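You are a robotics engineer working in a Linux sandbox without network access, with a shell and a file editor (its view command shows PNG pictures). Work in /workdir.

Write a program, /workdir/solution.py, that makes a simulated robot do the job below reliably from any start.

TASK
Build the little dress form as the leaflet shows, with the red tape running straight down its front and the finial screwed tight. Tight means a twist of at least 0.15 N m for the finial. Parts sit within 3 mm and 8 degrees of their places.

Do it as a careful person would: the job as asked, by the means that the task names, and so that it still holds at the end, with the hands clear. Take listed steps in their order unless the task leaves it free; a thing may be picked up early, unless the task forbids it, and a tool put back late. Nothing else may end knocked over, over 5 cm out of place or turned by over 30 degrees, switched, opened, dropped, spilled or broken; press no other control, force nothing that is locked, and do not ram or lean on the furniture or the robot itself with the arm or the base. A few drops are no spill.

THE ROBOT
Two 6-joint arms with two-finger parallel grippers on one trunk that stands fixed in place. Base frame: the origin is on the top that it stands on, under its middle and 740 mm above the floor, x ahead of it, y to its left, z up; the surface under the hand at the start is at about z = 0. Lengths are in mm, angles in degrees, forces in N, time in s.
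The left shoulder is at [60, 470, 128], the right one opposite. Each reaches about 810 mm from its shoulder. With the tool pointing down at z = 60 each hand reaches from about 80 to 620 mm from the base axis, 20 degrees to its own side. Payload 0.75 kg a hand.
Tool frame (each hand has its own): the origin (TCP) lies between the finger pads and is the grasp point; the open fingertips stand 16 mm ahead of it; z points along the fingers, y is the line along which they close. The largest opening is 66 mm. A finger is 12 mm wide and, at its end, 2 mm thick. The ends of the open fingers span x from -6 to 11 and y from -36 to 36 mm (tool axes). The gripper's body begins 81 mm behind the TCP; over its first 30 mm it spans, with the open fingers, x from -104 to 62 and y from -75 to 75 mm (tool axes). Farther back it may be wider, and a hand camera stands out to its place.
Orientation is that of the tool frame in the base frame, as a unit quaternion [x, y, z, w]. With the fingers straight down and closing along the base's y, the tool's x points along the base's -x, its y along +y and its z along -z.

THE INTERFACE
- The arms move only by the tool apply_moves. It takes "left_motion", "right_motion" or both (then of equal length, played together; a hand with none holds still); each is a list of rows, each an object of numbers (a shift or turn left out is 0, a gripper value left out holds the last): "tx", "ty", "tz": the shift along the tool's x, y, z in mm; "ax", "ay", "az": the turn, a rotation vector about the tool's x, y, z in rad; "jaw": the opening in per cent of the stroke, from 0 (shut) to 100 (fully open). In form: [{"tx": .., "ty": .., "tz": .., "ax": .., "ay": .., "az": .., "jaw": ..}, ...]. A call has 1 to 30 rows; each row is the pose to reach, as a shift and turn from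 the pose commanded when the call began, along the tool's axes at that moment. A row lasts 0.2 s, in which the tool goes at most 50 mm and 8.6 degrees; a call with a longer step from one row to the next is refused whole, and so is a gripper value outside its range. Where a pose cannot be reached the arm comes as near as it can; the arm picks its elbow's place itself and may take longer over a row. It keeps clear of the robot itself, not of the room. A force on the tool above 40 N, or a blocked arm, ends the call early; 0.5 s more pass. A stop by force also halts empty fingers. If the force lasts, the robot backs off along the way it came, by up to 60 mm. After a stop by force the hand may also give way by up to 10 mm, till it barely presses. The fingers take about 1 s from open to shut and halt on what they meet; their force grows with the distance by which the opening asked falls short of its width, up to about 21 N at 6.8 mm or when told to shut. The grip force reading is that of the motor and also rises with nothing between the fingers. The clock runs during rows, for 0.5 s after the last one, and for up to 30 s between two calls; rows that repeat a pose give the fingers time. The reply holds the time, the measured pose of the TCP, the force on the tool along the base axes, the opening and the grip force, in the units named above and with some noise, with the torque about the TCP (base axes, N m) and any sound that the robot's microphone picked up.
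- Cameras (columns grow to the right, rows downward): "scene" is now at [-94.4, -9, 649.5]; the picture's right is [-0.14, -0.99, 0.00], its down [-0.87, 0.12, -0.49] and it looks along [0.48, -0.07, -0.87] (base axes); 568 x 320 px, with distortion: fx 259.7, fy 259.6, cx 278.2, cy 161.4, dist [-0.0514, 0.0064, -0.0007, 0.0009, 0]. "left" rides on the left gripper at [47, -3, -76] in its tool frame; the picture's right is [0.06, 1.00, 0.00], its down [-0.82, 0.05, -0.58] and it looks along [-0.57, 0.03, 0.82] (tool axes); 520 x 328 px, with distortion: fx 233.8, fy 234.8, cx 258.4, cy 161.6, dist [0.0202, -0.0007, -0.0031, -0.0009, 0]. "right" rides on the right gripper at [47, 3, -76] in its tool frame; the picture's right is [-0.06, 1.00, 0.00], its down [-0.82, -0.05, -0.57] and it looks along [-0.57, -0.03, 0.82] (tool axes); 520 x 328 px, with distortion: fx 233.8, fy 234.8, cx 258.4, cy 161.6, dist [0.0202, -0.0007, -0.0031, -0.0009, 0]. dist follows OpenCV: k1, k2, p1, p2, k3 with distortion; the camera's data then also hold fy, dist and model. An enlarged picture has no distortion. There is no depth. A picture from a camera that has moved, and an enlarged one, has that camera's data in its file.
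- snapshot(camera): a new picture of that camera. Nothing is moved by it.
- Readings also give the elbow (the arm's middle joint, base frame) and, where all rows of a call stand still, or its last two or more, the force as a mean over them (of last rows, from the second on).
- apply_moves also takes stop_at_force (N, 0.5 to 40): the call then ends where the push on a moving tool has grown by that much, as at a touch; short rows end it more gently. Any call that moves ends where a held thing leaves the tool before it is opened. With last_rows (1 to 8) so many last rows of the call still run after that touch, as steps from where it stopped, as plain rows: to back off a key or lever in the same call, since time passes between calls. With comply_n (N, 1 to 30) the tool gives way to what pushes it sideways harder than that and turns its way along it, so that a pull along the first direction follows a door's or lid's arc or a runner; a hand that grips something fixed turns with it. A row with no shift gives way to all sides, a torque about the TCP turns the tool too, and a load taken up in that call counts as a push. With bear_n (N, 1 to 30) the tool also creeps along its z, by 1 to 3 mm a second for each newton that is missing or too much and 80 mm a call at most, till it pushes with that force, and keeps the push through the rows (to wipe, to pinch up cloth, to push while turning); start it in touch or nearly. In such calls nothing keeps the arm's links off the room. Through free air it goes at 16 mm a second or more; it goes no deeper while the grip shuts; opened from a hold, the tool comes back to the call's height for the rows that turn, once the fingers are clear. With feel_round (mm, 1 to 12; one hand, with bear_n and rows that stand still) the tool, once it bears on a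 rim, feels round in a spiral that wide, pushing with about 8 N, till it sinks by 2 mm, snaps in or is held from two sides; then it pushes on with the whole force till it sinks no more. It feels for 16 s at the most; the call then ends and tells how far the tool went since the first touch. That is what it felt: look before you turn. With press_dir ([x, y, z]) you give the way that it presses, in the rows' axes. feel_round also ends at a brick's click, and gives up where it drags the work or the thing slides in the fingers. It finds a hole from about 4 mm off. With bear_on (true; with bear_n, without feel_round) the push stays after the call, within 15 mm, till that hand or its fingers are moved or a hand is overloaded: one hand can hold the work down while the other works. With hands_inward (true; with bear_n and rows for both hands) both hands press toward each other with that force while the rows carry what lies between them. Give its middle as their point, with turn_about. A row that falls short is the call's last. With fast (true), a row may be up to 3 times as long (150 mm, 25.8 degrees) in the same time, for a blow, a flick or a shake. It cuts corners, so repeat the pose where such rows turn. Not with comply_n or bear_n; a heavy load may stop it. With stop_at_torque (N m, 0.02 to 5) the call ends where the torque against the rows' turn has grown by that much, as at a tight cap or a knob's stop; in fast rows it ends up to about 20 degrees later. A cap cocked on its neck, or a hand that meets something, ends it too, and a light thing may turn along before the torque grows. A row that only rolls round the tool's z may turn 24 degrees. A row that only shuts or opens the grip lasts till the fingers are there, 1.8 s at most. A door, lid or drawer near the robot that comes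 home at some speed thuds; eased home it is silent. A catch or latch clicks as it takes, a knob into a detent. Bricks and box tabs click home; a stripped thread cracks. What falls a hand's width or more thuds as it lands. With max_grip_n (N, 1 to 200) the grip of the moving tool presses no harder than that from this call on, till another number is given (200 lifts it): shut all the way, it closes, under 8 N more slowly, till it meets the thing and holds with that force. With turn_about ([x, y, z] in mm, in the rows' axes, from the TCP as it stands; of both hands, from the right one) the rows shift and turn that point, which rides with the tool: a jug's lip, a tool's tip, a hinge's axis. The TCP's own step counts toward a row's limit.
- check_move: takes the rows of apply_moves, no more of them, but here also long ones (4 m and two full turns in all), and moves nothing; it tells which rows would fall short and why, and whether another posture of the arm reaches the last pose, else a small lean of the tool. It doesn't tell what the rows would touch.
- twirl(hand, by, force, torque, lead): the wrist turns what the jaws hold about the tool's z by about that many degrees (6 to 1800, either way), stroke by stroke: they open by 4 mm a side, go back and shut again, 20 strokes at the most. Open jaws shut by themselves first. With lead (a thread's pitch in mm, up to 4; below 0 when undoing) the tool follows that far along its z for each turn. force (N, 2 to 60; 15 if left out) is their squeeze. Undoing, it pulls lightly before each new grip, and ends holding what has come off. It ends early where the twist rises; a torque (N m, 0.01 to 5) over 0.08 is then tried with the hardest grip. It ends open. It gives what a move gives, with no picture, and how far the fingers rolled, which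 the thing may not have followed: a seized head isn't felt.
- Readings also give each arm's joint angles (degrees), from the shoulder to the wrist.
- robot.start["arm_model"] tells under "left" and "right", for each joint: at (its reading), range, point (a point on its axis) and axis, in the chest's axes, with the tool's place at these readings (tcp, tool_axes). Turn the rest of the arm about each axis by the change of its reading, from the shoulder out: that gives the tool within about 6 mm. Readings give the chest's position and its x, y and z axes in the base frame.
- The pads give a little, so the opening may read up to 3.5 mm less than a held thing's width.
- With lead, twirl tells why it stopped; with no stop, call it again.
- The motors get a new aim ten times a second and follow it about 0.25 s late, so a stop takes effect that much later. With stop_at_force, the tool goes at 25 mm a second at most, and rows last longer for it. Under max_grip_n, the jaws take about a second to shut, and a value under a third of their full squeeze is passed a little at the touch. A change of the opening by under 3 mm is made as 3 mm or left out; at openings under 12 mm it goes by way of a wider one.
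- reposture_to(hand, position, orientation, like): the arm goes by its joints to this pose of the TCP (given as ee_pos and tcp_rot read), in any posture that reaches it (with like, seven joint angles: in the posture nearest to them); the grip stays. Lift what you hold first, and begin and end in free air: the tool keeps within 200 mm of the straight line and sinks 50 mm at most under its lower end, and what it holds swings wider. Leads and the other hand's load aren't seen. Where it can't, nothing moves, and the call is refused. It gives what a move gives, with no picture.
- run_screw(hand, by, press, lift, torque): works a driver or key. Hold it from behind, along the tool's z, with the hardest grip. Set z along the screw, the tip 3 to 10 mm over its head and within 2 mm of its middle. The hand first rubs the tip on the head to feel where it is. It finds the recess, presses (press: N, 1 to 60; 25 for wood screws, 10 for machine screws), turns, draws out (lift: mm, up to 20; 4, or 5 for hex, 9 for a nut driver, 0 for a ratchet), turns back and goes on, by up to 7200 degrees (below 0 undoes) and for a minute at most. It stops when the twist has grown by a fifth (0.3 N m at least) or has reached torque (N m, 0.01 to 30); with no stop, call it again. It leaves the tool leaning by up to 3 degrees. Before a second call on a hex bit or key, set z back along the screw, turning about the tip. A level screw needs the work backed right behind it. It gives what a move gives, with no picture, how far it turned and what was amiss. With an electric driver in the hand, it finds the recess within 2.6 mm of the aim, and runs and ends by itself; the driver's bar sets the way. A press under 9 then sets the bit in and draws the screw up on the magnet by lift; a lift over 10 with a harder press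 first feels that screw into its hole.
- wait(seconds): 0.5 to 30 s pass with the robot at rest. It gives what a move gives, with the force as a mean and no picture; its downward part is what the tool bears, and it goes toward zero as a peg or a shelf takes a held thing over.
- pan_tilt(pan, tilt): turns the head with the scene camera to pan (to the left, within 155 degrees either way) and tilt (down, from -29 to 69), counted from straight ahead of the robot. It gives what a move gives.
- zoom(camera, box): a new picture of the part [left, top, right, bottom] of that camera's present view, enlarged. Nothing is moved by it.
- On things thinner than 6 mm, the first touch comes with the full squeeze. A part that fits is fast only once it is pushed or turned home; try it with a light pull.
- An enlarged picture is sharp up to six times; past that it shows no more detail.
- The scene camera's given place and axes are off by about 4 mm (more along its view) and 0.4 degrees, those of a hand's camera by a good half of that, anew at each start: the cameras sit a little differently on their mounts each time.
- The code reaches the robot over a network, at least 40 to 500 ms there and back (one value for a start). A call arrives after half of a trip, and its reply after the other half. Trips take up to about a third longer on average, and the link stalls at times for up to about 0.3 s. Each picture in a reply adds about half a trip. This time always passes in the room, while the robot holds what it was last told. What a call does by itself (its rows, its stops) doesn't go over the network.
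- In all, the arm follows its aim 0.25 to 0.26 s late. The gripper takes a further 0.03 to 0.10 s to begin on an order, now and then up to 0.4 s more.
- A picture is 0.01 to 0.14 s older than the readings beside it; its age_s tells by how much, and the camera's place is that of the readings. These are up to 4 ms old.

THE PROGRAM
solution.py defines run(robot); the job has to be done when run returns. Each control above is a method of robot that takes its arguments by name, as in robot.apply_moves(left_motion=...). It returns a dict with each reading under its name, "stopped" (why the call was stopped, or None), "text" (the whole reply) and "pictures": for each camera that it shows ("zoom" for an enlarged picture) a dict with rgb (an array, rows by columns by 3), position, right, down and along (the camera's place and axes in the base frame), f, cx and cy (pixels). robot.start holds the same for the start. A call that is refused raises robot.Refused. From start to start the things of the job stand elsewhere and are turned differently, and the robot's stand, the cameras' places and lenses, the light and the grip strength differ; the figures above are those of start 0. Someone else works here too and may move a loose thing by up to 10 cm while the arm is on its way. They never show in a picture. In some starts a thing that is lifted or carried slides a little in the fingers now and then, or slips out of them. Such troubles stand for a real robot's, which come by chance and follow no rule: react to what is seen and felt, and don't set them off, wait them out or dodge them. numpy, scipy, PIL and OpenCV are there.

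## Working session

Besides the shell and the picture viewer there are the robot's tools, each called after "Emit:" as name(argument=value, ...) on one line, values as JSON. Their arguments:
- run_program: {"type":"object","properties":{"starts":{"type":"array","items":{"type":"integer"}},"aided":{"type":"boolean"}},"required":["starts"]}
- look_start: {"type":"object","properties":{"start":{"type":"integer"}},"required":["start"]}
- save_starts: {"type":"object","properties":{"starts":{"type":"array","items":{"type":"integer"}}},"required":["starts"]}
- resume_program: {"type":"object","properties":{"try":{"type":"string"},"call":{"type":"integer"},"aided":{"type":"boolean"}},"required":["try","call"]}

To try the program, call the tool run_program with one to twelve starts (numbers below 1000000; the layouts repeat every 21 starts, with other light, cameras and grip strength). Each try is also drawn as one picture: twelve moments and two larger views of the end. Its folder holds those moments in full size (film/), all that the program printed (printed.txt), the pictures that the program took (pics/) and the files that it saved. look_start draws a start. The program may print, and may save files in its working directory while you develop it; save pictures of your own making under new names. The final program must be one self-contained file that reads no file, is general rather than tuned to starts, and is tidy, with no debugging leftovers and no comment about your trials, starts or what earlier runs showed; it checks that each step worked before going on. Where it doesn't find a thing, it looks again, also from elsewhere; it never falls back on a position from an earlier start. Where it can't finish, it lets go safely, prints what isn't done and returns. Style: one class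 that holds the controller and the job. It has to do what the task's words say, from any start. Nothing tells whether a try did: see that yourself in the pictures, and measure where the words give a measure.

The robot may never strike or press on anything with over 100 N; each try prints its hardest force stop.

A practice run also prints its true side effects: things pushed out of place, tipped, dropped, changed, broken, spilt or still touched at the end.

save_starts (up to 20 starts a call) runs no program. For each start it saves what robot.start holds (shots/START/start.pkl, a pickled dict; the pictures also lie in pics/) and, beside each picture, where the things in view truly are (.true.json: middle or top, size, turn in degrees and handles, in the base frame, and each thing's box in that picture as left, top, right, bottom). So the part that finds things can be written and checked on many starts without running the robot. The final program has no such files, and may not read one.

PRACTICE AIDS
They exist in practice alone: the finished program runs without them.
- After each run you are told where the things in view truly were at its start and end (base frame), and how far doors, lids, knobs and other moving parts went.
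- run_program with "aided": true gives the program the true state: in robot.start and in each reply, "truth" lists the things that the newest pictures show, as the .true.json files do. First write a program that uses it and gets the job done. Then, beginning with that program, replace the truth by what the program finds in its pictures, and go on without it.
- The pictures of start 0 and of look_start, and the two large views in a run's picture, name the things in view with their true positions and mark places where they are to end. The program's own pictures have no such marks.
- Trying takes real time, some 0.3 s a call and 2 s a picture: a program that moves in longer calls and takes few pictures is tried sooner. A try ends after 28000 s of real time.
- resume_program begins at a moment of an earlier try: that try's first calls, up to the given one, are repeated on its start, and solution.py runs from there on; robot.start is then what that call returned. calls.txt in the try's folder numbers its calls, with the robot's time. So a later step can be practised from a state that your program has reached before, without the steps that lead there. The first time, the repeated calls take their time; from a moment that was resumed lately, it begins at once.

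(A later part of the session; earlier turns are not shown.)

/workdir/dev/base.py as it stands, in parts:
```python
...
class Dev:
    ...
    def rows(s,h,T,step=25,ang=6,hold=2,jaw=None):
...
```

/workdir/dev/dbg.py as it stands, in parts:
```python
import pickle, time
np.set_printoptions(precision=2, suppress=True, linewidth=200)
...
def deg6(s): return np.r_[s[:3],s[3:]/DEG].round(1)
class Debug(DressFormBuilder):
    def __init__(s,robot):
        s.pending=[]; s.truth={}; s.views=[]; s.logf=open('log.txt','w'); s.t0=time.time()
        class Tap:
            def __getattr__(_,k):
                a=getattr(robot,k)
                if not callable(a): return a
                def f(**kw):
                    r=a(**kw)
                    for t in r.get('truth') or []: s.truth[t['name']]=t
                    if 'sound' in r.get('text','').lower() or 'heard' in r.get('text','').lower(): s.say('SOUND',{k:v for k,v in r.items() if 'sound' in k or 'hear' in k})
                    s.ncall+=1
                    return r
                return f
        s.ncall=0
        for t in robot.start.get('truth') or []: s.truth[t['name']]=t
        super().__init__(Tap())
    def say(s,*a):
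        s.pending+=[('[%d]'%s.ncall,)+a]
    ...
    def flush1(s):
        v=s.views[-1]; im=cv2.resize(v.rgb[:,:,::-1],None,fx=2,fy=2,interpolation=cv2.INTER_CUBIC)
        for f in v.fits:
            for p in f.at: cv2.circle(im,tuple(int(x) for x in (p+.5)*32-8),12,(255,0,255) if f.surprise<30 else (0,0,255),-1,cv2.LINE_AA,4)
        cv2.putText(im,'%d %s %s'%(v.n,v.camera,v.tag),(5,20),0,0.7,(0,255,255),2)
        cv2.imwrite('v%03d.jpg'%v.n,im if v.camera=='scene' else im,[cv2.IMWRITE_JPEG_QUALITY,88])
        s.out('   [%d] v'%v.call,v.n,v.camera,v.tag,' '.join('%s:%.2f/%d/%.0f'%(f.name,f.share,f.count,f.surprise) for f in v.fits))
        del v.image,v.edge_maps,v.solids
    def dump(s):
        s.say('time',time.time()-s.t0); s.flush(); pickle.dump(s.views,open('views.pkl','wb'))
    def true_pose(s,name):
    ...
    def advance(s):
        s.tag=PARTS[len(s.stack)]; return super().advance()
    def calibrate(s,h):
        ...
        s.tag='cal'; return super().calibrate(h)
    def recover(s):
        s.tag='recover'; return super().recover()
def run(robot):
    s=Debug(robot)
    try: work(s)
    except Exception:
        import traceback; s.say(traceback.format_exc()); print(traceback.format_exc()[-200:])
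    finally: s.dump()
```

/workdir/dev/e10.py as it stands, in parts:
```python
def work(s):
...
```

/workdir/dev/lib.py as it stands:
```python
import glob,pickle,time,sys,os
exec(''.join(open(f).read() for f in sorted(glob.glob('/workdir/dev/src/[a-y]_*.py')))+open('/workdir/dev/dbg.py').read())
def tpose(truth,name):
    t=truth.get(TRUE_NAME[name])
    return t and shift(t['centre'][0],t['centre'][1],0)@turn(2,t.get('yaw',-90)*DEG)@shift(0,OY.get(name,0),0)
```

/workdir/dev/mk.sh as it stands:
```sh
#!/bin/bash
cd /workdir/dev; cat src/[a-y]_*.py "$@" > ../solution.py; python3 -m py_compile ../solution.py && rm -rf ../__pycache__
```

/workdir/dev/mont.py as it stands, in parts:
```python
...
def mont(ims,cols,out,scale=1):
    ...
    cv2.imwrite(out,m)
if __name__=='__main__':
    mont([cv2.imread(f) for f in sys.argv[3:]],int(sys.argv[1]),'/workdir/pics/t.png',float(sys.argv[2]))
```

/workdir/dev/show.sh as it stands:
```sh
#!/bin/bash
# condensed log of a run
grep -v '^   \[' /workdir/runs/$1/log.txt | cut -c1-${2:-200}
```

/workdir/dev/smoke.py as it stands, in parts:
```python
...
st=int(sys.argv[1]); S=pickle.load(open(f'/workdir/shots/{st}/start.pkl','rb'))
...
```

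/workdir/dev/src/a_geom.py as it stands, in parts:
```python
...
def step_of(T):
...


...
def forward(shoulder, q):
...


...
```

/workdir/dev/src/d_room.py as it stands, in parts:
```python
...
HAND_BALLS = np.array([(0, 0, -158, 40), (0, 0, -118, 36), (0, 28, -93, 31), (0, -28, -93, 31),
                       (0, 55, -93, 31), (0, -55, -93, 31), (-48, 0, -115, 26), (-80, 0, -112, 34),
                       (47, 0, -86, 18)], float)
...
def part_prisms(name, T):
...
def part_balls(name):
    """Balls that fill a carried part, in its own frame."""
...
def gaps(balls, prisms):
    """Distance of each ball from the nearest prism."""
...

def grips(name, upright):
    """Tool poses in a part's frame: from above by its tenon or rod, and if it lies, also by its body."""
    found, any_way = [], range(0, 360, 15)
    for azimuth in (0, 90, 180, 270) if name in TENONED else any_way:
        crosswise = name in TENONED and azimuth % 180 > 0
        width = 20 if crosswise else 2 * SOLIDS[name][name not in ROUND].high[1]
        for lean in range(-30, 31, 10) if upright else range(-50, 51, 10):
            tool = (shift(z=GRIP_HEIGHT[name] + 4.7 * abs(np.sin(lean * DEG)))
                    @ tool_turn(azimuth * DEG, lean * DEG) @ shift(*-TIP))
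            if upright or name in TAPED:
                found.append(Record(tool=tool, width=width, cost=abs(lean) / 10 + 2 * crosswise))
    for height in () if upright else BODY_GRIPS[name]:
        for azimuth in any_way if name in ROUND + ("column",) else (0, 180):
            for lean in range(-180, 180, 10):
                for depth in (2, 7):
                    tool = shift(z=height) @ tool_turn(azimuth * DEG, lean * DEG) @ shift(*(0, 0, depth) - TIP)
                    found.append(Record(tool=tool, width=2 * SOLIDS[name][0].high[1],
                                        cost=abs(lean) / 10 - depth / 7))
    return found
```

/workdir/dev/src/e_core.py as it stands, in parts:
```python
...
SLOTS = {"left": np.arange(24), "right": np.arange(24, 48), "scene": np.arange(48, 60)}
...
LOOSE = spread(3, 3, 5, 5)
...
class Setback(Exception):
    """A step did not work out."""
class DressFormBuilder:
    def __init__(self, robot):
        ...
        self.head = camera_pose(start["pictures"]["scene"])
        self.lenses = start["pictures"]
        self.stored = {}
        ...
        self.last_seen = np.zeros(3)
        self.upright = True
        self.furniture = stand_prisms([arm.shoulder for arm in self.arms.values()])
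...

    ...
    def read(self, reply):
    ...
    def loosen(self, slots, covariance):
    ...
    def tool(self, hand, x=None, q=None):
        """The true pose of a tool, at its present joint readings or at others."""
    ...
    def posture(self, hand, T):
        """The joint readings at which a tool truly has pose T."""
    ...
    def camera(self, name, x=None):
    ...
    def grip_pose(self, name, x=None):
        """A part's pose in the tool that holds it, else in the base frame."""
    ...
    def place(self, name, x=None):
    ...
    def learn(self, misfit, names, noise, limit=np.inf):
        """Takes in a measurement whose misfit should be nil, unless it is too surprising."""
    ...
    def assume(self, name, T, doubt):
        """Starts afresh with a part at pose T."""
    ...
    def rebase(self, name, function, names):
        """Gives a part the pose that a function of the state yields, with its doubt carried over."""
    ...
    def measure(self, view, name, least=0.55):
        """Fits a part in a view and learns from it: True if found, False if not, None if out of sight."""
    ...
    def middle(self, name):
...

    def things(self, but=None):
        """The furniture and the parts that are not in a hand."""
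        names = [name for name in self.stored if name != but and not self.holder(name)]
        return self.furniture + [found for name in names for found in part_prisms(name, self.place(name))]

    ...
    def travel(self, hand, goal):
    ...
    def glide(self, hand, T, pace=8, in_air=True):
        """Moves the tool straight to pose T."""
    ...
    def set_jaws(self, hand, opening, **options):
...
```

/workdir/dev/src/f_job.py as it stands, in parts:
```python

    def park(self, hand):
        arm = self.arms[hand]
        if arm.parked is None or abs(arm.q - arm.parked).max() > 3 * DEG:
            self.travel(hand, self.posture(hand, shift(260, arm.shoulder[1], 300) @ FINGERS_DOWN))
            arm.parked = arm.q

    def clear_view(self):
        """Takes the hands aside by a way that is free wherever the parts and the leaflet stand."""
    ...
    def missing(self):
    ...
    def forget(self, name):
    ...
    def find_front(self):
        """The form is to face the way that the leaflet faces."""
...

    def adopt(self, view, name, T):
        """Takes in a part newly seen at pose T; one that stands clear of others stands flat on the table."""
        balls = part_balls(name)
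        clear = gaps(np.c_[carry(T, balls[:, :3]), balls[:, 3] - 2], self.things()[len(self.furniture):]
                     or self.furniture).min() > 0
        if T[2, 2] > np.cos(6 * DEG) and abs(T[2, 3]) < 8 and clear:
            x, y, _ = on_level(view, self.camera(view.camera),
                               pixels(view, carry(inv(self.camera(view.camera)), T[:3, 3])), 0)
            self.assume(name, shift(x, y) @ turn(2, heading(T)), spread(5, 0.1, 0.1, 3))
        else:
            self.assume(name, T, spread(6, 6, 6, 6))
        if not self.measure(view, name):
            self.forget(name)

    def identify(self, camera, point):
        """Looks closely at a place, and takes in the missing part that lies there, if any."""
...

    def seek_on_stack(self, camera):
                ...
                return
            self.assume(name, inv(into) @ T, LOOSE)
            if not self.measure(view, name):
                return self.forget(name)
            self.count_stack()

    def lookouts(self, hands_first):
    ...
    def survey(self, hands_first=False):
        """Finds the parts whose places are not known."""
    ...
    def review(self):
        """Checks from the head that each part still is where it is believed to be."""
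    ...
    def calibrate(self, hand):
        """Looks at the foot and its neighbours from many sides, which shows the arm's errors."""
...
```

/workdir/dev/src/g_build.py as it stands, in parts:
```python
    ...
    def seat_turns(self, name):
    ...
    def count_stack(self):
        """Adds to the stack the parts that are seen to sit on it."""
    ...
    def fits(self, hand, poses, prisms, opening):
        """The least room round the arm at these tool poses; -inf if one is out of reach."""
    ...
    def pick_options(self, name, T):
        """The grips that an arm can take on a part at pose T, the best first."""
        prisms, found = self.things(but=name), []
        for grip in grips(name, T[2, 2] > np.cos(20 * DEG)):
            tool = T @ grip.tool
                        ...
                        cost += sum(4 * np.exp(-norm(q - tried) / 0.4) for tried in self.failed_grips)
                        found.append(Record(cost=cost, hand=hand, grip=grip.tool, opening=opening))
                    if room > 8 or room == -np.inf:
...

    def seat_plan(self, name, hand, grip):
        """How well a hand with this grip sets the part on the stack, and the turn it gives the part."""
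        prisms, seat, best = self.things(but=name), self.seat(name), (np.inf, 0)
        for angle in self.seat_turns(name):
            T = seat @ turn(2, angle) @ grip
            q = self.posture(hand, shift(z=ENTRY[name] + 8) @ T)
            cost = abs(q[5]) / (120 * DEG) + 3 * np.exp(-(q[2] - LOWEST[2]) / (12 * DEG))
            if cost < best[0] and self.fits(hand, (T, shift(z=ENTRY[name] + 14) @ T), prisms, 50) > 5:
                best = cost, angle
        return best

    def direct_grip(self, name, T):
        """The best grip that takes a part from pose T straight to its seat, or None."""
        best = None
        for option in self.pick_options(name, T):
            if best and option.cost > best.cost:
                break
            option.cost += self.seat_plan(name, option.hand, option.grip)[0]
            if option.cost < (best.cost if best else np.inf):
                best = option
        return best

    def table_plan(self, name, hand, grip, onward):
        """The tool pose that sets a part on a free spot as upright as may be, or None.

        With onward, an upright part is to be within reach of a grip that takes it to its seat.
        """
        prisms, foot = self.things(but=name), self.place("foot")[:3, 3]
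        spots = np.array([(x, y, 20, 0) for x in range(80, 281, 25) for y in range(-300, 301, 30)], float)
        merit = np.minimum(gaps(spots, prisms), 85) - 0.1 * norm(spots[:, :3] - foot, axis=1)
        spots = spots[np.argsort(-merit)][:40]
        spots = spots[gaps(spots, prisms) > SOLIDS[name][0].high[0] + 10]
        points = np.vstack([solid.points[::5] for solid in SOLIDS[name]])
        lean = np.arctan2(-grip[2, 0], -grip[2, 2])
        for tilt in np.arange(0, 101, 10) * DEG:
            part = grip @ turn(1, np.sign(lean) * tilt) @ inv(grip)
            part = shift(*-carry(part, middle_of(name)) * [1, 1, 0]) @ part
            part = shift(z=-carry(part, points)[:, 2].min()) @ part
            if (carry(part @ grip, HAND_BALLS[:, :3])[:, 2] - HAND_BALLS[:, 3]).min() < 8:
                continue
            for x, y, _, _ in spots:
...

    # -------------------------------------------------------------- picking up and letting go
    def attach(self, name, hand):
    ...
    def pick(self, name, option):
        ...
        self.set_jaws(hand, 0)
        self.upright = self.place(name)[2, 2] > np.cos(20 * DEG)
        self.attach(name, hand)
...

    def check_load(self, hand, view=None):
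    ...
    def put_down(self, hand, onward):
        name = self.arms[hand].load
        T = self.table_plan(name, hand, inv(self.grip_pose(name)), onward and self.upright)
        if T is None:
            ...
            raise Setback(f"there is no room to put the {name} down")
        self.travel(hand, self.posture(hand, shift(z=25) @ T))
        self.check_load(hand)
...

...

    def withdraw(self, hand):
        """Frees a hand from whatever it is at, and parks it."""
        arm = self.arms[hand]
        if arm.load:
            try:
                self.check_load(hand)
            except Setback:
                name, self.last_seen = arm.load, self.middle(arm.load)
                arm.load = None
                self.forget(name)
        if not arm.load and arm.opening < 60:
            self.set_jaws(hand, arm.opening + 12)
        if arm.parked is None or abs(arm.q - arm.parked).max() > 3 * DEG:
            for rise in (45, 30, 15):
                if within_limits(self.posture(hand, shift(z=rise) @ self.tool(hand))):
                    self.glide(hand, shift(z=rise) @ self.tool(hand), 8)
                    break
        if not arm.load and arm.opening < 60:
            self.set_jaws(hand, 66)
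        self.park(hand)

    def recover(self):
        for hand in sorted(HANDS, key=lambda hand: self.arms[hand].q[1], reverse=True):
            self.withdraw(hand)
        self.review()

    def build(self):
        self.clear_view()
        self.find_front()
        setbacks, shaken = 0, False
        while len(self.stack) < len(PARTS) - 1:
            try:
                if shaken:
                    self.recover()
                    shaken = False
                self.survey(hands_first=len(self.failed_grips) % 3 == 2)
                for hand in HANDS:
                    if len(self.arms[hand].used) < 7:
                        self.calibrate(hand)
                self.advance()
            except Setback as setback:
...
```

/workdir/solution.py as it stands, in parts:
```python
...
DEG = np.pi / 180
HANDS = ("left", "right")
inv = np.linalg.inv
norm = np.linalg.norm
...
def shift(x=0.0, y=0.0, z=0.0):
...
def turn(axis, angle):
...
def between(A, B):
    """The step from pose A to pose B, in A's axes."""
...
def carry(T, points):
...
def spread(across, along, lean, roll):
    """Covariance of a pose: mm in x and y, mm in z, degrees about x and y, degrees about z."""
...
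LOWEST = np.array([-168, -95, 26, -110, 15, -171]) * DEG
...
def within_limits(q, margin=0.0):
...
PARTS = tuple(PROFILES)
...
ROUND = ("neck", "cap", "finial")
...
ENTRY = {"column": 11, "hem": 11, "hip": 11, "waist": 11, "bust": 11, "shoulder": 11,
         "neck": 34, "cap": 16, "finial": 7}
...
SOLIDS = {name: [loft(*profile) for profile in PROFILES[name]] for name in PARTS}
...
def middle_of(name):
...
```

```bash
cd /workdir/dev; rm -rf ../runs/00[2-5]_* ../runs/00[7-9]_* ../runs/01[0-4]_* ../runs/01[7-9]_* ../runs/02[0-4]_*; python3 - <<'E'
def sub(f,a,b):
    s=open(f).read(); assert a in s,(f,a); open(f,'w').write(s.replace(a,b))
def cut(f,a,b,new):
    s=open(f).read(); i=s.index(a); j=s.index(b,i); open(f,'w').write(s[:i]+new+s[j:])
f='src/f_job.py'
cut(f,'    def adopt(','    def identify(','''    def adopt(self, view, name, T):
        """Takes in a part newly seen at pose T; an upright one that touches no other stands flat on the table."""
        balls, eye = part_balls(name), self.camera(view.camera)
        others = [found for other in self.stored for found in part_prisms(other, self.place(other))]
        flat = T[2, 2] > np.cos(6 * DEG) and abs(T[2, 3]) < 8
        flat &= not others or gaps(np.c_[carry(T, balls[:, :3]), balls[:, 3] - 2], others).min() > 0
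        self.assume(name, T, 0)
        self.rebase(name, lambda x: self.camera(view.camera, x) @ inv(eye) @ T, (view.camera,))
        self.loosen(SLOTS[name], spread(8, 8, 6, 4))
        if not self.measure(view, name):
            self.forget(name)
        elif flat:
            self.learn(lambda x: self.place(name, x)[2, [0, 1, 3]], (name,), np.diag([0.002, 0.002, 0.1]) ** 2)

''')
sub(f,'''            self.assume(name, inv(into) @ T, LOOSE)
            if not self.measure(view, name):
                return self.forget(name)
            self.count_stack()
''','''            self.adopt(view, name, inv(into) @ T)
            self.count_stack()
            if name not in self.stack:
                return
''')
f='src/g_build.py'
cut(f,'    def seat_plan(','    # -------------------------------------------------------------- picking up','''    def seat_plan(self, name, hand, grip):
        """How well a hand with this grip sets the part on the stack, and the turn it gives the part."""
        prisms, seat, best = self.things(but=(name, self.stack[-1])), self.seat(name), (np.inf, 0)
        for angle in self.seat_turns(name):
            T = seat @ turn(2, angle) @ grip
            q = self.posture(hand, shift(z=ENTRY[name] + 8) @ T)
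            cost = abs(q[5]) / (120 * DEG) + 4 * np.exp(-(q[2] - LOWEST[2]) / (12 * DEG))
            if cost < best[0]:
                room = self.fits(hand, (T, shift(z=ENTRY[name] + 12) @ T), prisms, 50)
                best = min(best, (cost + 10 * np.exp(-room / 5) if room > 0 else np.inf, angle))
        return best

    def direct_grip(self, name, T, seat_costs):
        """The best grip that takes a part from pose T straight to its seat, or None."""
        best = None
        for option in self.pick_options(name, T):
            if best and option.cost > best.cost:
                break
            key = option.hand, option.kind
            if key not in seat_costs:
                seat_costs[key] = self.seat_plan(name, option.hand, option.grip)[0]
            option.cost += seat_costs[key]
            if option.cost < (best.cost if best else 12):
                best = option
        return best

    def table_poses(self, name, hand, grip):
        """Poses on free spots of the table to which a hand can bring a part, as upright as may be."""
        prisms, foot = self.things(but=(name,)), self.place("foot")[:3, 3]
        spots = np.array([(x, y, 20, 0) for x in range(80, 281, 25) for y in range(-300, 301, 30)], float)
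        merit = np.minimum(gaps(spots, prisms), 85) - 0.1 * norm(spots[:, :3] - foot, axis=1)
        spots = spots[np.argsort(-merit)][:40]
        spots = spots[gaps(spots, prisms) > SOLIDS[name][0].high[0] + 10]
        points = np.vstack([solid.points[::5] for solid in SOLIDS[name]])
        found = []
        for tilt in np.arange(0, 101, 10) * DEG:
            part = grip @ turn(1, -np.sign(grip[2, 0]) * tilt) @ inv(grip)
            part = shift(*-carry(part, middle_of(name)) * [1, 1, 0]) @ part
            part = shift(z=-carry(part, points)[:, 2].min()) @ part
            if (carry(part @ grip, HAND_BALLS[:, :3])[:, 2] - HAND_BALLS[:, 3]).min() < 8:
                continue
            for x, y, _, _ in spots:
                for angle in self.random.uniform(-np.pi, np.pi, 6):
                    T = shift(x, y) @ turn(2, angle) @ part
                    poses = T @ grip, shift(z=25) @ T @ grip, T @ grip @ shift(z=-40)
                    if self.fits(hand, poses, prisms, 66) > 12:
                        found.append(T)
                        break
            if found:
                break
        return found

    def choose_grip(self, name, onward):
        T = self.place(name)
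        option = self.direct_grip(name, T, {}) if onward and upright(T) else None
        if option:
            return option
        for option in self.pick_options(name, T)[:8]:
            if self.table_poses(name, option.hand, option.grip):
                return option
        raise Setback(f"no hand can take the {name}")

''')
cut(f,'''        T = self.table_plan(name, hand, inv(self.grip_pose(name)), onward and''','''        self.travel(hand, self.posture(hand, shift(z=25) @ T))''','''        grip, seat_costs, best = inv(self.grip_pose(name)), {}, (np.inf, None)
        for T in self.table_poses(name, hand, grip)[:20]:
            direct = self.direct_grip(name, T, seat_costs) if onward and self.taken_upright else None
            best = min(best, (direct.cost if direct else 99, T @ grip), key=lambda entry: entry[0])
            if best[0] < 2.5:
                break
        T = best[1]
        if T is None:
            raise Setback(f"there is no room to put the {name} down")
''')
s=open(f).read()
s=s.replace('self.upright','self.taken_upright').replace('self.place(name)[2, 2] > np.cos(20 * DEG)','upright(self.place(name))').replace('grips(name, T[2, 2] > np.cos(20 * DEG))','grips(name, upright(T))')
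s=s.replace('prisms, found = self.things(but=name), []','prisms, found = self.things(but=(name,)), []')
s=s.replace('grip=grip.tool, opening=opening))','grip=grip.tool, kind=grip.kind, opening=opening))')
i=s.index('    def withdraw(')
s=s[:i]+'''    def withdraw(self, hand):
        """Lifts a hand from whatever it is at; a part that it has lost is taken as missing."""
        arm = self.arms[hand]
        if arm.load:
            try:
                self.check_load(hand)
            except Setback:
                name, self.last_seen = arm.load, self.middle(arm.load)
                arm.load = None
                self.forget(name)
        if not arm.load and arm.opening < 60:
            self.set_jaws(hand, arm.opening + 12)
        for rise in () if self.is_parked(hand) else (45, 30, 15):
            if within_limits(self.posture(hand, shift(z=rise) @ self.tool(hand))):
                self.glide(hand, shift(z=rise) @ self.tool(hand), 8)
                break
        if not arm.load and arm.opening < 60:
            self.set_jaws(hand, 66)

    def recover(self, thoroughly):
        """Gets the hands clear and finds out how things stand; a part still held may be kept."""
        for hand in sorted(HANDS, key=self.is_parked):
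            self.withdraw(hand)
            if self.arms[hand].load:
                if not thoroughly:
                    return
                self.put_down(hand, False)
            self.park(hand)
        self.review()

    def build(self):
        self.clear_view()
        self.find_front()
        self.go_on()

    def go_on(self, last=len(PARTS) - 1):
        setbacks = 0
        for _ in range(40):
            try:
                if setbacks:
                    self.recover(setbacks > 1)
                self.survey(hands_first=len(self.failed_grips) % 3 == 2)
                for hand in HANDS:
                    if len(self.arms[hand].used) < 7:
                        self.calibrate(hand)
                if len(self.stack) >= last:
                    return
                self.advance()
                setbacks = 0
            except Setback as setback:
                setbacks += 1
                self.say("SETBACK", setback)
                if setbacks > 5:
                    raise
'''
open(f,'w').write(s)
sub('src/f_job.py','''    def park(self, hand):
        arm = self.arms[hand]
        if arm.parked is None or abs(arm.q - arm.parked).max() > 3 * DEG:
''','''    def is_parked(self, hand):
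        arm = self.arms[hand]
        return arm.parked is not None and abs(arm.q - arm.parked).max() < 3 * DEG

    def park(self, hand):
        arm = self.arms[hand]
        if not self.is_parked(hand):
''')
sub('src/e_core.py','def things(self, but=None):','def things(self, but=()):')
sub('src/e_core.py','if name != but and not','if name not in but and not')
f='src/d_room.py'
sub(f,'def grips(name, upright):','''def upright(T):
    return T[2, 2] > np.cos(20 * DEG)


def grips(name, standing):''')
s=open(f).read(); i=s.index('def grips'); s=s[:i]+s[i:].replace('upright','standing')
s=s.replace('found.append(Record(tool=tool, width=width, cost=abs(lean) / 10 + 2 * crosswise))','''found.append(Record(tool=tool, width=width, cost=abs(lean) / 10 + 2 * crosswise,
                                    kind=(azimuth * (name not in ROUND), lean)))''').replace('cost=abs(lean) / 10 - depth / 7))','cost=abs(lean) / 10 - depth / 7, kind=None))')
open(f,'w').write(s)
f='dbg.py'
sub(f,'''    def __init__(s,robot):
        s.pending=[];''','''    def __init__(s,robot,state=None):
        s.moves=[]; s.states={}; s.pending=[];''')
sub(f,'''        super().__init__(Tap())
''','''        if state: s.__dict__.update(state); s.robot=Tap()
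        else: super().__init__(Tap())
    def save(s):
        s.states[s.ncall]=pickle.dumps({k:v for k,v in s.__dict__.items() if k not in ('robot','moves','states','pending','views','logf','t0','lenses')}|{'lenses':{c:dict(l,rgb=np.zeros(l['rgb'].shape[:2]+(0,))) for c,l in s.lenses.items()}})
    def send(s,hand,commands,jaw=None,**o):
        a=s.arms[hand]; m=Record(call=s.ncall+1,hand=hand,c0=a.command.copy(),q0=a.q.copy(),rows=np.array(commands),jaw=jaw,load=a.load,ahead=a.ahead.copy(),behind=a.behind.copy(),goal=getattr(s,'goal',None),who=[f.name for f in traceback.extract_stack()[-5:-1]])
        s.goal=None
        try: return super().send(hand,commands,jaw,**o)
        finally: m.q=a.q.copy(); m.force=s.reply[hand+'_force']; m.moment=s.reply[hand+'_moment']; s.moves.append(m)
    def run_joints(s,hand,run,*a,**k):
        s.goal=np.array(run[-1]); return super().run_joints(hand,run,*a,**k)
    def track(s,view,name,doubt):
        A=s.grip_pose(name); n=len(view.fits); r=super().track(view,name,doubt)
        if len(view.fits)>n+1 and view.fits[n].surprise>=30: s.say('TRACK',name,view.camera,r,deg6(between(A,s.grip_pose(name))),'v%d'%view.n)
        return r
''')
sub(f,'import pickle, time','import pickle, time, signal, traceback')
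sub(f,"        del v.image,v.edge_maps,v.solids","        v.jpg=cv2.imencode('.jpg',v.rgb,[cv2.IMWRITE_JPEG_QUALITY,95,cv2.IMWRITE_JPEG_SAMPLING_FACTOR,cv2.IMWRITE_JPEG_SAMPLING_FACTOR_444])[1]\n        del v.image,v.edge_maps,v.solids,v.rgb")
sub(f,"pickle.dump(s.views,open('views.pkl','wb'))","pickle.dump(s.views,open('views.pkl','wb')); s.save(); pickle.dump(s.states,open('states.pkl','wb')); pickle.dump(s.moves,open('moves.pkl','wb'))")
sub(f,"s.tag=PARTS[len(s.stack)]; return","s.tag=PARTS[len(s.stack)]; s.save(); return")
s=open(f).read(); i=s.index('def run(robot)')
open(f,'w').write(s[:i]+'''STATE=None; LIMIT=1500
def too_long(*a): raise TimeoutError('real time limit')
def run(robot):
    signal.signal(signal.SIGALRM,too_long); signal.alarm(LIMIT)
    s=Debug(robot,STATE and pickle.loads(STATE))
    try: work(s)
    except Exception:
        s.say(traceback.format_exc()); print(traceback.format_exc()[-200:])
    finally: signal.alarm(0); s.dump()
''')
E
cat > state.py <<'E'
"""state.py RUN CALL -> st.py holding that saved state"""
import pickle,sys
S=pickle.load(open(f'/workdir/runs/{sys.argv[1]}/states.pkl','rb'))
if len(sys.argv)<3: print(list(S))
else: open('/workdir/dev/st.py','w').write('STATE=%r\n'%S[int(sys.argv[2])])
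E
./mk.sh dbg.py e10.py; sed -i 's/LIMIT=1500/LIMIT=20/' ../solution.py; timeout 300 python3 smoke.py 0 2>&1 | tail -5; grep -c . /tmp/smoke/log.txt; ./mk.sh dbg.py e10.py
```

```text
le "/workdir/solution.py", line 1736, in too_long
    def too_long(*a): raise TimeoutError('real time limit')
                      ^^^^^^^^^^^^^^^^^^^^^^^^^^^^^^^^^^^^^
TimeoutError: real time limit

134
```

Emit:
run_program(starts=[3,8,0,12], aided=true)

```text
start 3: the program ran to its end; ended at 692 s after 439 calls; force stops 0; side effects: df neck is still touched; picture: runs/026_start3/film.png
truly, at the start (base frame, mm): turned column middle [247.0, 211.0, 32.0], turned -164.0 degrees; hem plate middle [3.0, -173.0, 14.0], turned 78.0 degrees; hip section middle [345.0, -90.0, 30.0], turned 148.0 degrees; waist section middle [138.0, -238.0, 26.0], turned 137.0 degrees; bust section middle [124.0, 134.0, 25.0], turned -21.0 degrees; shoulder section middle [351.0, -385.0, 33.0], turned 94.0 degrees; neck piece middle [73.0, -327.0, 9.0], turned -179.0 degrees; neck cap middle [341.0, 68.0, 5.0], turned 111.0 degrees; finial middle [61.0, 289.0, 15.0], turned -166.0 degrees; leaflet middle [498.0, 201.0, 133.0], turned -85.0 degrees; iron foot middle [180.0, -50.0, 17.0], turned -90.0 degrees
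truly, at the end (base frame, mm): turned column middle [180.0, -50.0, 54.0], turned -90.0 degrees; hem plate middle [180.0, -49.0, 88.0], turned -89.0 degrees; hip section middle [182.0, -49.0, 120.0], turned -90.0 degrees; waist section middle [181.0, -49.0, 164.0], turned -90.0 degrees; bust section middle [177.0, -48.0, 202.0], turned -89.0 degrees; shoulder section middle [179.0, -48.0, 249.0], turned -89.0 degrees; neck piece middle [178.0, -47.0, 300.0], turned 57.0 degrees; neck cap middle [341.0, 68.0, 5.0], turned 111.0 degrees; finial middle [61.0, 289.0, 15.0], turned -166.0 degrees; iron foot middle [180.0, -50.0, 17.0], turned -90.0 degrees; leaflet middle [498.0, 201.0, 133.0], turned -85.0 degrees
o_on()
    ~~~~~~~~~~^^
  File "solution.py", line 1645, in go_on
    self.recover(setbacks > 1)
    ~~~~~~~~~~~~^^^^^^^^^^^^^^
TypeError: Debug.recover() takes 1 positional argument but 2 were given

start 8: the program ran to its end; ended at 154 s after 70 calls; force stops 0; side effects: df column is still touched; picture: runs/026_start8/film.png
truly, at the start (base frame, mm): turned column middle [156.0, 282.0, 32.0], turned 134.0 degrees; hem plate middle [39.0, -305.0, 14.0], turned -56.0 degrees; hip section middle [333.0, 61.0, 30.0], turned 169.0 degrees; waist section middle [142.0, -201.0, 26.0], turned 124.0 degrees; bust section middle [273.0, 188.0, 25.0], turned -99.0 degrees; shoulder section middle [342.0, -396.0, 33.0], turned 112.0 degrees; neck piece middle [307.0, -145.0, 9.0], turned -41.0 degrees; neck cap middle [3.0, 249.0, 5.0], turned 60.0 degrees; finial middle [175.0, 119.0, 15.0], turned -148.0 degrees; iron foot middle [180.0, -50.0, 17.0], turned -90.0 degrees; leaflet middle [509.0, 116.0, 133.0], turned -88.0 degrees
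truly, at the end (base frame, mm): turned column middle [156.0, 283.0, 38.0], turned 134.0 degrees; hem plate middle [39.0, -305.0, 14.0], turned -56.0 degrees; hip section middle [333.0, 61.0, 30.0], turned 169.0 degrees; waist section middle [142.0, -201.0, 26.0], turned 124.0 degrees; bust section middle [273.0, 188.0, 25.0], turned -99.0 degrees; shoulder section middle [342.0, -396.0, 33.0], turned 112.0 degrees; neck piece middle [307.0, -145.0, 9.0], turned -41.0 degrees; neck cap middle [3.0, 249.0, 5.0], turned 60.0 degrees; finial middle [175.0, 119.0, 15.0], turned -148.0 degrees; iron foot middle [180.0, -50.0, 17.0], turned -90.0 degrees; leaflet middle [509.0, 116.0, 133.0], turned -88.0 degrees
o_on()
    ~~~~~~~~~~^^
  File "solution.py", line 1645, in go_on
    self.recover(setbacks > 1)
    ~~~~~~~~~~~~^^^^^^^^^^^^^^
TypeError: Debug.recover() takes 1 positional argument but 2 were given

start 0: the program ran to its end; ended at 579 s after 365 calls; force stops 0; side effects: none; picture: runs/026_start0/film.png
truly, at the start (base frame, mm): turned column middle [98.0, 118.0, 32.0], turned 6.0 degrees; hem plate middle [25.0, -260.0, 14.0], turned 99.0 degrees; hip section middle [240.0, 124.0, 30.0], turned 7.0 degrees; waist section middle [247.0, -175.0, 26.0], turned 16.0 degrees; bust section middle [216.0, 306.0, 25.0], turned -85.0 degrees; shoulder section middle [116.0, -304.0, 33.0], turned -76.0 degrees; neck piece middle [21.0, -84.0, 9.0], turned -30.0 degrees; neck cap middle [41.0, 171.0, 5.0], turned 60.0 degrees; finial middle [103.0, 314.0, 15.0], turned 65.0 degrees; iron foot middle [180.0, 0.0, 17.0], turned -90.0 degrees; leaflet middle [483.0, 284.0, 133.0], turned -93.0 degrees
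truly, at the end (base frame, mm): turned column middle [180.0, 0.0, 54.0], turned 90.0 degrees; hem plate middle [181.0, -1.0, 88.0], turned 91.0 degrees; hip section middle [183.0, -1.0, 120.0], turned -89.0 degrees; waist section middle [181.0, -1.0, 164.0], turned -89.0 degrees; bust section middle [178.0, -1.0, 202.0], turned -88.0 degrees; shoulder section middle [180.0, -1.0, 249.0], turned -89.0 degrees; neck piece middle [180.0, -1.0, 256.0], turned -27.0 degrees; neck cap middle [181.0, -1.0, 269.0], turned 34.0 degrees; finial middle [103.0, 314.0, 15.0], turned 65.0 degrees; iron foot middle [180.0, 0.0, 17.0], turned -90.0 degrees; leaflet middle [483.0, 284.0, 133.0], turned -93.0 degrees

start 12: the program ran to its end; ended at 209 s after 102 calls; force stops 0; side effects: none; picture: runs/026_start12/film.png
truly, at the start (base frame, mm): turned column middle [137.0, 330.0, 32.0], turned -140.0 degrees; hem plate middle [174.0, -370.0, 14.0], turned -1.0 degrees; hip section middle [134.0, 186.0, 30.0], turned -16.0 degrees; waist section middle [65.0, -285.0, 26.0], turned -147.0 degrees; bust section middle [202.0, 96.0, 25.0], turned 162.0 degrees; shoulder section middle [236.0, -223.0, 33.0], turned -134.0 degrees; neck piece middle [66.0, -128.0, 9.0], turned 13.0 degrees; neck cap middle [10.0, 113.0, 5.0], turned -137.0 degrees; finial middle [43.0, 290.0, 15.0], turned -40.0 degrees; leaflet middle [489.0, 156.0, 133.0], turned -89.0 degrees
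truly, at the end (base frame, mm): turned column middle [180.0, -50.0, 54.0], turned 91.0 degrees; hem plate middle [174.0, -370.0, 14.0], turned -1.0 degrees; hip section middle [134.0, 186.0, 30.0], turned -16.0 degrees; waist section middle [65.0, -285.0, 26.0], turned -147.0 degrees; bust section middle [202.0, 96.0, 25.0], turned 162.0 degrees; shoulder section middle [236.0, -223.0, 33.0], turned -134.0 degrees; neck piece middle [66.0, -128.0, 9.0], turned 13.0 degrees; neck cap middle [10.0, 113.0, 5.0], turned -137.0 degrees; finial middle [43.0, 290.0, 15.0], turned -40.0 degrees; iron foot middle [180.0, -50.0, 17.0], turned -90.0 degrees; leaflet middle [489.0, 156.0, 133.0], turned -89.0 degrees
o_on()
    ~~~~~~~~~~^^
  File "solution.py", line 1645, in go_on
    self.recover(setbacks > 1)
    ~~~~~~~~~~~~^^^^^^^^^^^^^^
TypeError: Debug.recover() takes 1 positional argument but 2 were given
```

```bash
cd /workdir/dev; sed -i "s/def recover(s):/def recover(s,*a):/; s/return super().recover()/return super().recover(*a)/" dbg.py; for s in 3 8 12; do ./show.sh 026_start$s | grep "SETB\|TRACK"; done; ./show.sh 026_start3 | grep "over\|\] in" | cut -c1-70| tail -22; cat > m1.py <<'E'
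from lib import *
M=pickle.load(open(f'../runs/{sys.argv[1]}/moves.pkl','rb'))
a,b=int(sys.argv[2]),int(sys.argv[3])
f=lambda v:' '.join('%5.2f'%x for x in (v/DEG)[:5])
for m in M:
    if a<=m.call<=b and m.goal is not None: print(m.call,m.hand[0],m.who[-3][:6].ljust(6),len(m.rows),'| want',f(m.goal-m.q0),'| got',f(m.q-m.q0),'| lead',f(m.rows[-1]-m.q))
E
python3 m1.py 026_start3 225 262
```

```text
[216] TRACK bust left True [ 3.2 -1.9  3.2  9.6 -1.5 -3.5] v71
[256] TRACK shoulder right True [  6.5  -1.9  -0.9  -1.7 -14.3  -1.9] v81
[354] TRACK neck right True [-1.3  3.2  0.4 10.4  3.9  0.1] v104
[439] SETBACK the neck does not go on
[70] SETBACK the left arm did not get through: stopped in row 5 (left hand): the held thing left the tool; the commanded pose is now the measured one
[102] SETBACK the right arm did not get through: it fell short
[320] over True [-0.3  0.6 12.2  0.  -0.4 -0. ] [-1.5, -7.5, -4.6]
[321] in [ 0.5  0.  11.2  0.1  0.4 -0. ] [3.3, 9.5, 6.2]
[327] over True [ 0.7 -0.1 13.7  0.1  0.  -0.1] [-1.8, -4.3, -2.0]
[328] in [ 0.2 -0.3  5.8 -0.4 -0.3 -0.2] [2.5, 10.8, 3.9]
[359] over True [ 0.  -0.  36.4 -0.2  0.  -0. ] [-0.9, -1.1, -0.3]
[360] in [ 0.4 -1.1 32.5 -0.1  0.3  0. ] [5.8, 8.0, 7.7]
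[372] over False [ 0.2 -0.5 35.9 -0.1  0.  -0. ] [1.3, -0.1, -3.6]
[373] in [ 0.4 -1.9 34.4  0.3  0.6  0. ] [5.6, 8.2, 7.2]
[380] over True [-0.8  0.1 36.8 -0.1 -0.1 -0. ] [4.9, 7.6, 4.5]
[381] in [-0.1  0.8 33.9  0.1  0.5  0. ] [5.2, 8.8, 7.4]
[393] over False [ 0.2  0.4 34.8  0.   0.3  0. ] [0.9, 2.8, -2.4]
[394] in [ 2.  -0.2 33.9  0.2  0.6  0. ] [5.8, 8.7, 8.0]
[406] over False [-0.  -0.9 35.8  0.  -0.5  0. ] [-3.5, -7.1, -6.0]
[407] in [ 0.  -2.1 34.2  0.1  0.6  0. ] [5.4, 9.2, 8.5]
[419] over False [-0.4  0.7 35.1  0.3 -0.1 -0. ] [-0.9, -0.8, -3.8]
[420] in [ 0.   1.1 33.5  0.1  0.4  0. ] [6.0, 8.7, 5.5]
[431] over True [ 0.7 -0.3 35.6 -0.3 -0.2 -0. ] [-1.0, 0.1, -4.0]
[432] in [ 1.3 -2.1 34.3  0.1  0.6  0. ] [5.2, 8.9, 8.7]
[437] over True [-0.3 -0.2 36.9  0.1  0.3  0. ] [3.7, 6.3, 4.0]
[438] in [-0.  -1.3 34.2  0.3  0.5  0. ] [5.7, 9.2, 7.5]
    self.recover(setbacks > 1)
TypeError: Debug.recover() takes 1 positional argument but 2 were give
225 l settle 1 | want -0.07 -0.54  0.74 -0.11 -0.50 | got -0.07 -0.87  1.54 -0.33 -1.06 | lead  0.09 -1.86  0.68 -0.61 -0.40
226 l settle 7 | want  0.00  0.34 -0.82  0.21  0.57 | got -0.03  0.08 -0.17  0.25  0.36 | lead  0.13  0.12 -0.38 -0.63  0.25
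227 l settle 6 | want  0.04  0.00 -0.17 -0.05 -0.21 | got  0.22  0.35 -0.70  0.04  0.07 | lead  0.41 -0.23  0.41 -0.80 -0.90
228 l settle 6 | want -0.18  0.00 -0.10 -0.08  0.28 | got -0.23  0.02 -0.44 -0.09  0.85 | lead  0.14 -0.25  0.54 -0.75 -0.41
229 l settle 1 | want  0.05  0.00  0.30  0.01 -0.55 | got  0.10 -0.02  0.07  0.01 -0.36 | lead  0.43 -0.23  1.23 -0.75 -0.98
230 l settle 1 | want -0.05  0.00  0.27 -0.01 -0.22 | got  0.12  0.04  0.30 -0.11 -0.39 | lead -0.06 -0.26  1.11 -0.65 -0.74
231 l settle 1 | want -0.18  0.00 -0.09  0.11  0.22 | got -0.17  0.02  0.03  0.11  0.05 | lead  0.00 -0.29  0.28 -0.62 -0.01
232 l glide  13 | want -0.01 -0.44  1.74 -0.04 -1.31 | got -0.14 -0.09  1.76  0.02 -1.21 | lead  0.14 -2.34  1.11 -0.81 -0.90
233 l glide  8 | want  0.14 -0.57  1.30 -0.09 -1.16 | got  0.18 -0.19  0.89 -0.11 -0.79 | lead  0.41 -2.37  1.53 -0.73 -1.18
234 l glide  7 | want -0.04 -0.51  1.30 -0.00 -1.11 | got -0.11 -0.94  1.68  0.06 -1.42 | lead  0.07 -1.56  0.75 -0.79 -0.50
237 l glide  8 | want  0.00  0.63 -3.72  0.08  3.01 | got -0.16  0.62 -3.34 -0.02  2.83 | lead  0.16  0.02 -0.13 -0.52  0.10
240 l travel 8 | want  8.51 -13.35 13.22 -9.02  6.14 | got  8.60 -13.72 13.83 -9.10  5.94 | lead  0.37 -1.62  0.51 -0.67  0.24
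241 l travel 16 | want 62.25 -39.44 35.01 22.85 14.12 | got 62.80 -40.31 35.09 21.74 13.61 | lead -0.26 -0.44  0.18  0.66  0.53
242 r travel 19 | want 17.28 21.32 17.59 -0.99 -38.58 | got 18.19 21.72 17.26 -1.01 -38.56 | lead  0.55  0.64  0.24 -1.08  0.17
245 r glide  8 | want -0.97  3.46  4.05 -0.15 -7.39 | got -0.86  3.32  4.26 -0.06 -7.47 | lead  0.17  0.78  0.04 -1.19  0.25
247 r glide  6 | want -0.16  2.40  1.45 -0.03 -3.66 | got -0.18  2.28  1.47  0.06 -3.60 | lead  0.18  0.90  0.02 -1.19  0.19
249 r settle 1 | want  0.00  0.43  0.24 -0.05 -0.67 | got -0.04  0.45  0.19  0.01 -0.39 | lead  0.23  0.84  0.08 -1.17 -0.06
251 r glide  9 | want  0.01 -2.81 -2.32  0.01  5.13 | got -0.17 -2.22 -2.57  0.16  5.60 | lead  0.34 -1.21 -0.31 -1.19  0.18
253 r travel 30 | want 40.89 17.53 -74.61  5.52 35.23 | got 30.72 13.31 -55.59  3.37 26.56 | lead  0.23  0.61 -0.48 -0.05  0.08
255 r travel 9 | want 17.70  3.63  2.83 -6.04 13.05 | got 17.83  3.30  2.92 -6.39 12.72 | lead -0.04  0.56  0.62  0.19  0.01
258 r glide  24 | want -1.63 -13.57 22.69  3.02 -22.83 | got -1.64 -13.89 23.35  3.12 -23.42 | lead -0.32 -0.52 -0.04  0.39  0.20
261 r settle 8 | want -0.66  1.83 -2.39  1.35  2.23 | got -0.70  1.73 -2.65  1.20  2.61 | lead -0.28  0.99 -0.38  0.54  0.22
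262 r settle 1 | want  0.03  0.00  0.41  0.15 -0.52 | got  0.17  0.05  0.19 -0.08 -0.50 | lead -0.18  0.94  0.19  0.70  0.17
```

```bash
cd /workdir/dev; cat > m2.py <<'E'
from lib import *
def jac(q):
    T=forward(np.zeros(3),q); J=[]
    for u in np.eye(6):
        B=forward(np.zeros(3),q+1e-5*u); J.append(np.r_[(B[:3,3]-T[:3,3])/1000,step_of(B@inv(T))[3:]]/1e-5 if 0 else np.r_[(B[:3,3]-T[:3,3])/1000/1e-5,(lambda W:[W[2,1],W[0,2],W[1,0]])((B[:3,:3]@T[:3,:3].T)/1e-5)])
    return np.array(J)
def plot(panels,cols,w=330,h=260):
    ims=[]
    for title,x,y,c in panels:
        im=np.full((h,w,3),255,np.uint8); x0,x1=np.percentile(x,[1,99]); y0,y1=np.percentile(y,[1,99]); 
        X=lambda v:int(15+(v-x0)/(x1-x0+1e-9)*(w-30)); Y=lambda v:int(h-15-(v-y0)/(y1-y0+1e-9)*(h-45))
        cv2.line(im,(X(0),0),(X(0),h),(200,200,200)); cv2.line(im,(0,Y(0)),(w,Y(0)),(200,200,200))
        for a,b,k in zip(x,y,c): cv2.circle(im,(X(a),Y(b)),2,[(200,0,0),(0,0,220),(0,150,0),(0,0,0)][k],-1)
        cv2.putText(im,'%s x%.2f..%.2f y%.2f..%.2f'%(title,x0,x1,y0,y1),(3,14),0,0.42,(0,0,0)); cv2.rectangle(im,(0,0),(w-1,h-1),(0,0,0)); ims.append(im)
    from mont import mont; mont(ims,cols,'/workdir/pics/t.png')
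if __name__=='__main__':
    P=[]
    for r,h in (('026_start3','left'),('026_start3','right'),('026_start0','right')):
        M=[m for m in pickle.load(open(f'../runs/{r}/moves.pkl','rb')) if m.hand==h]
        tau=np.array([-jac(m.q)@np.r_[m.force,m.moment] for m in M]); L=np.array([m.rows[-1]-m.q for m in M])/DEG
        for j in range(5): P.append((h[0]+str(j),L[:,j],tau[:,j],[int(len(m.rows)==1) for m in M]))
    plot(P,5)
E
python3 m2.py
```

```text
(no output)
```

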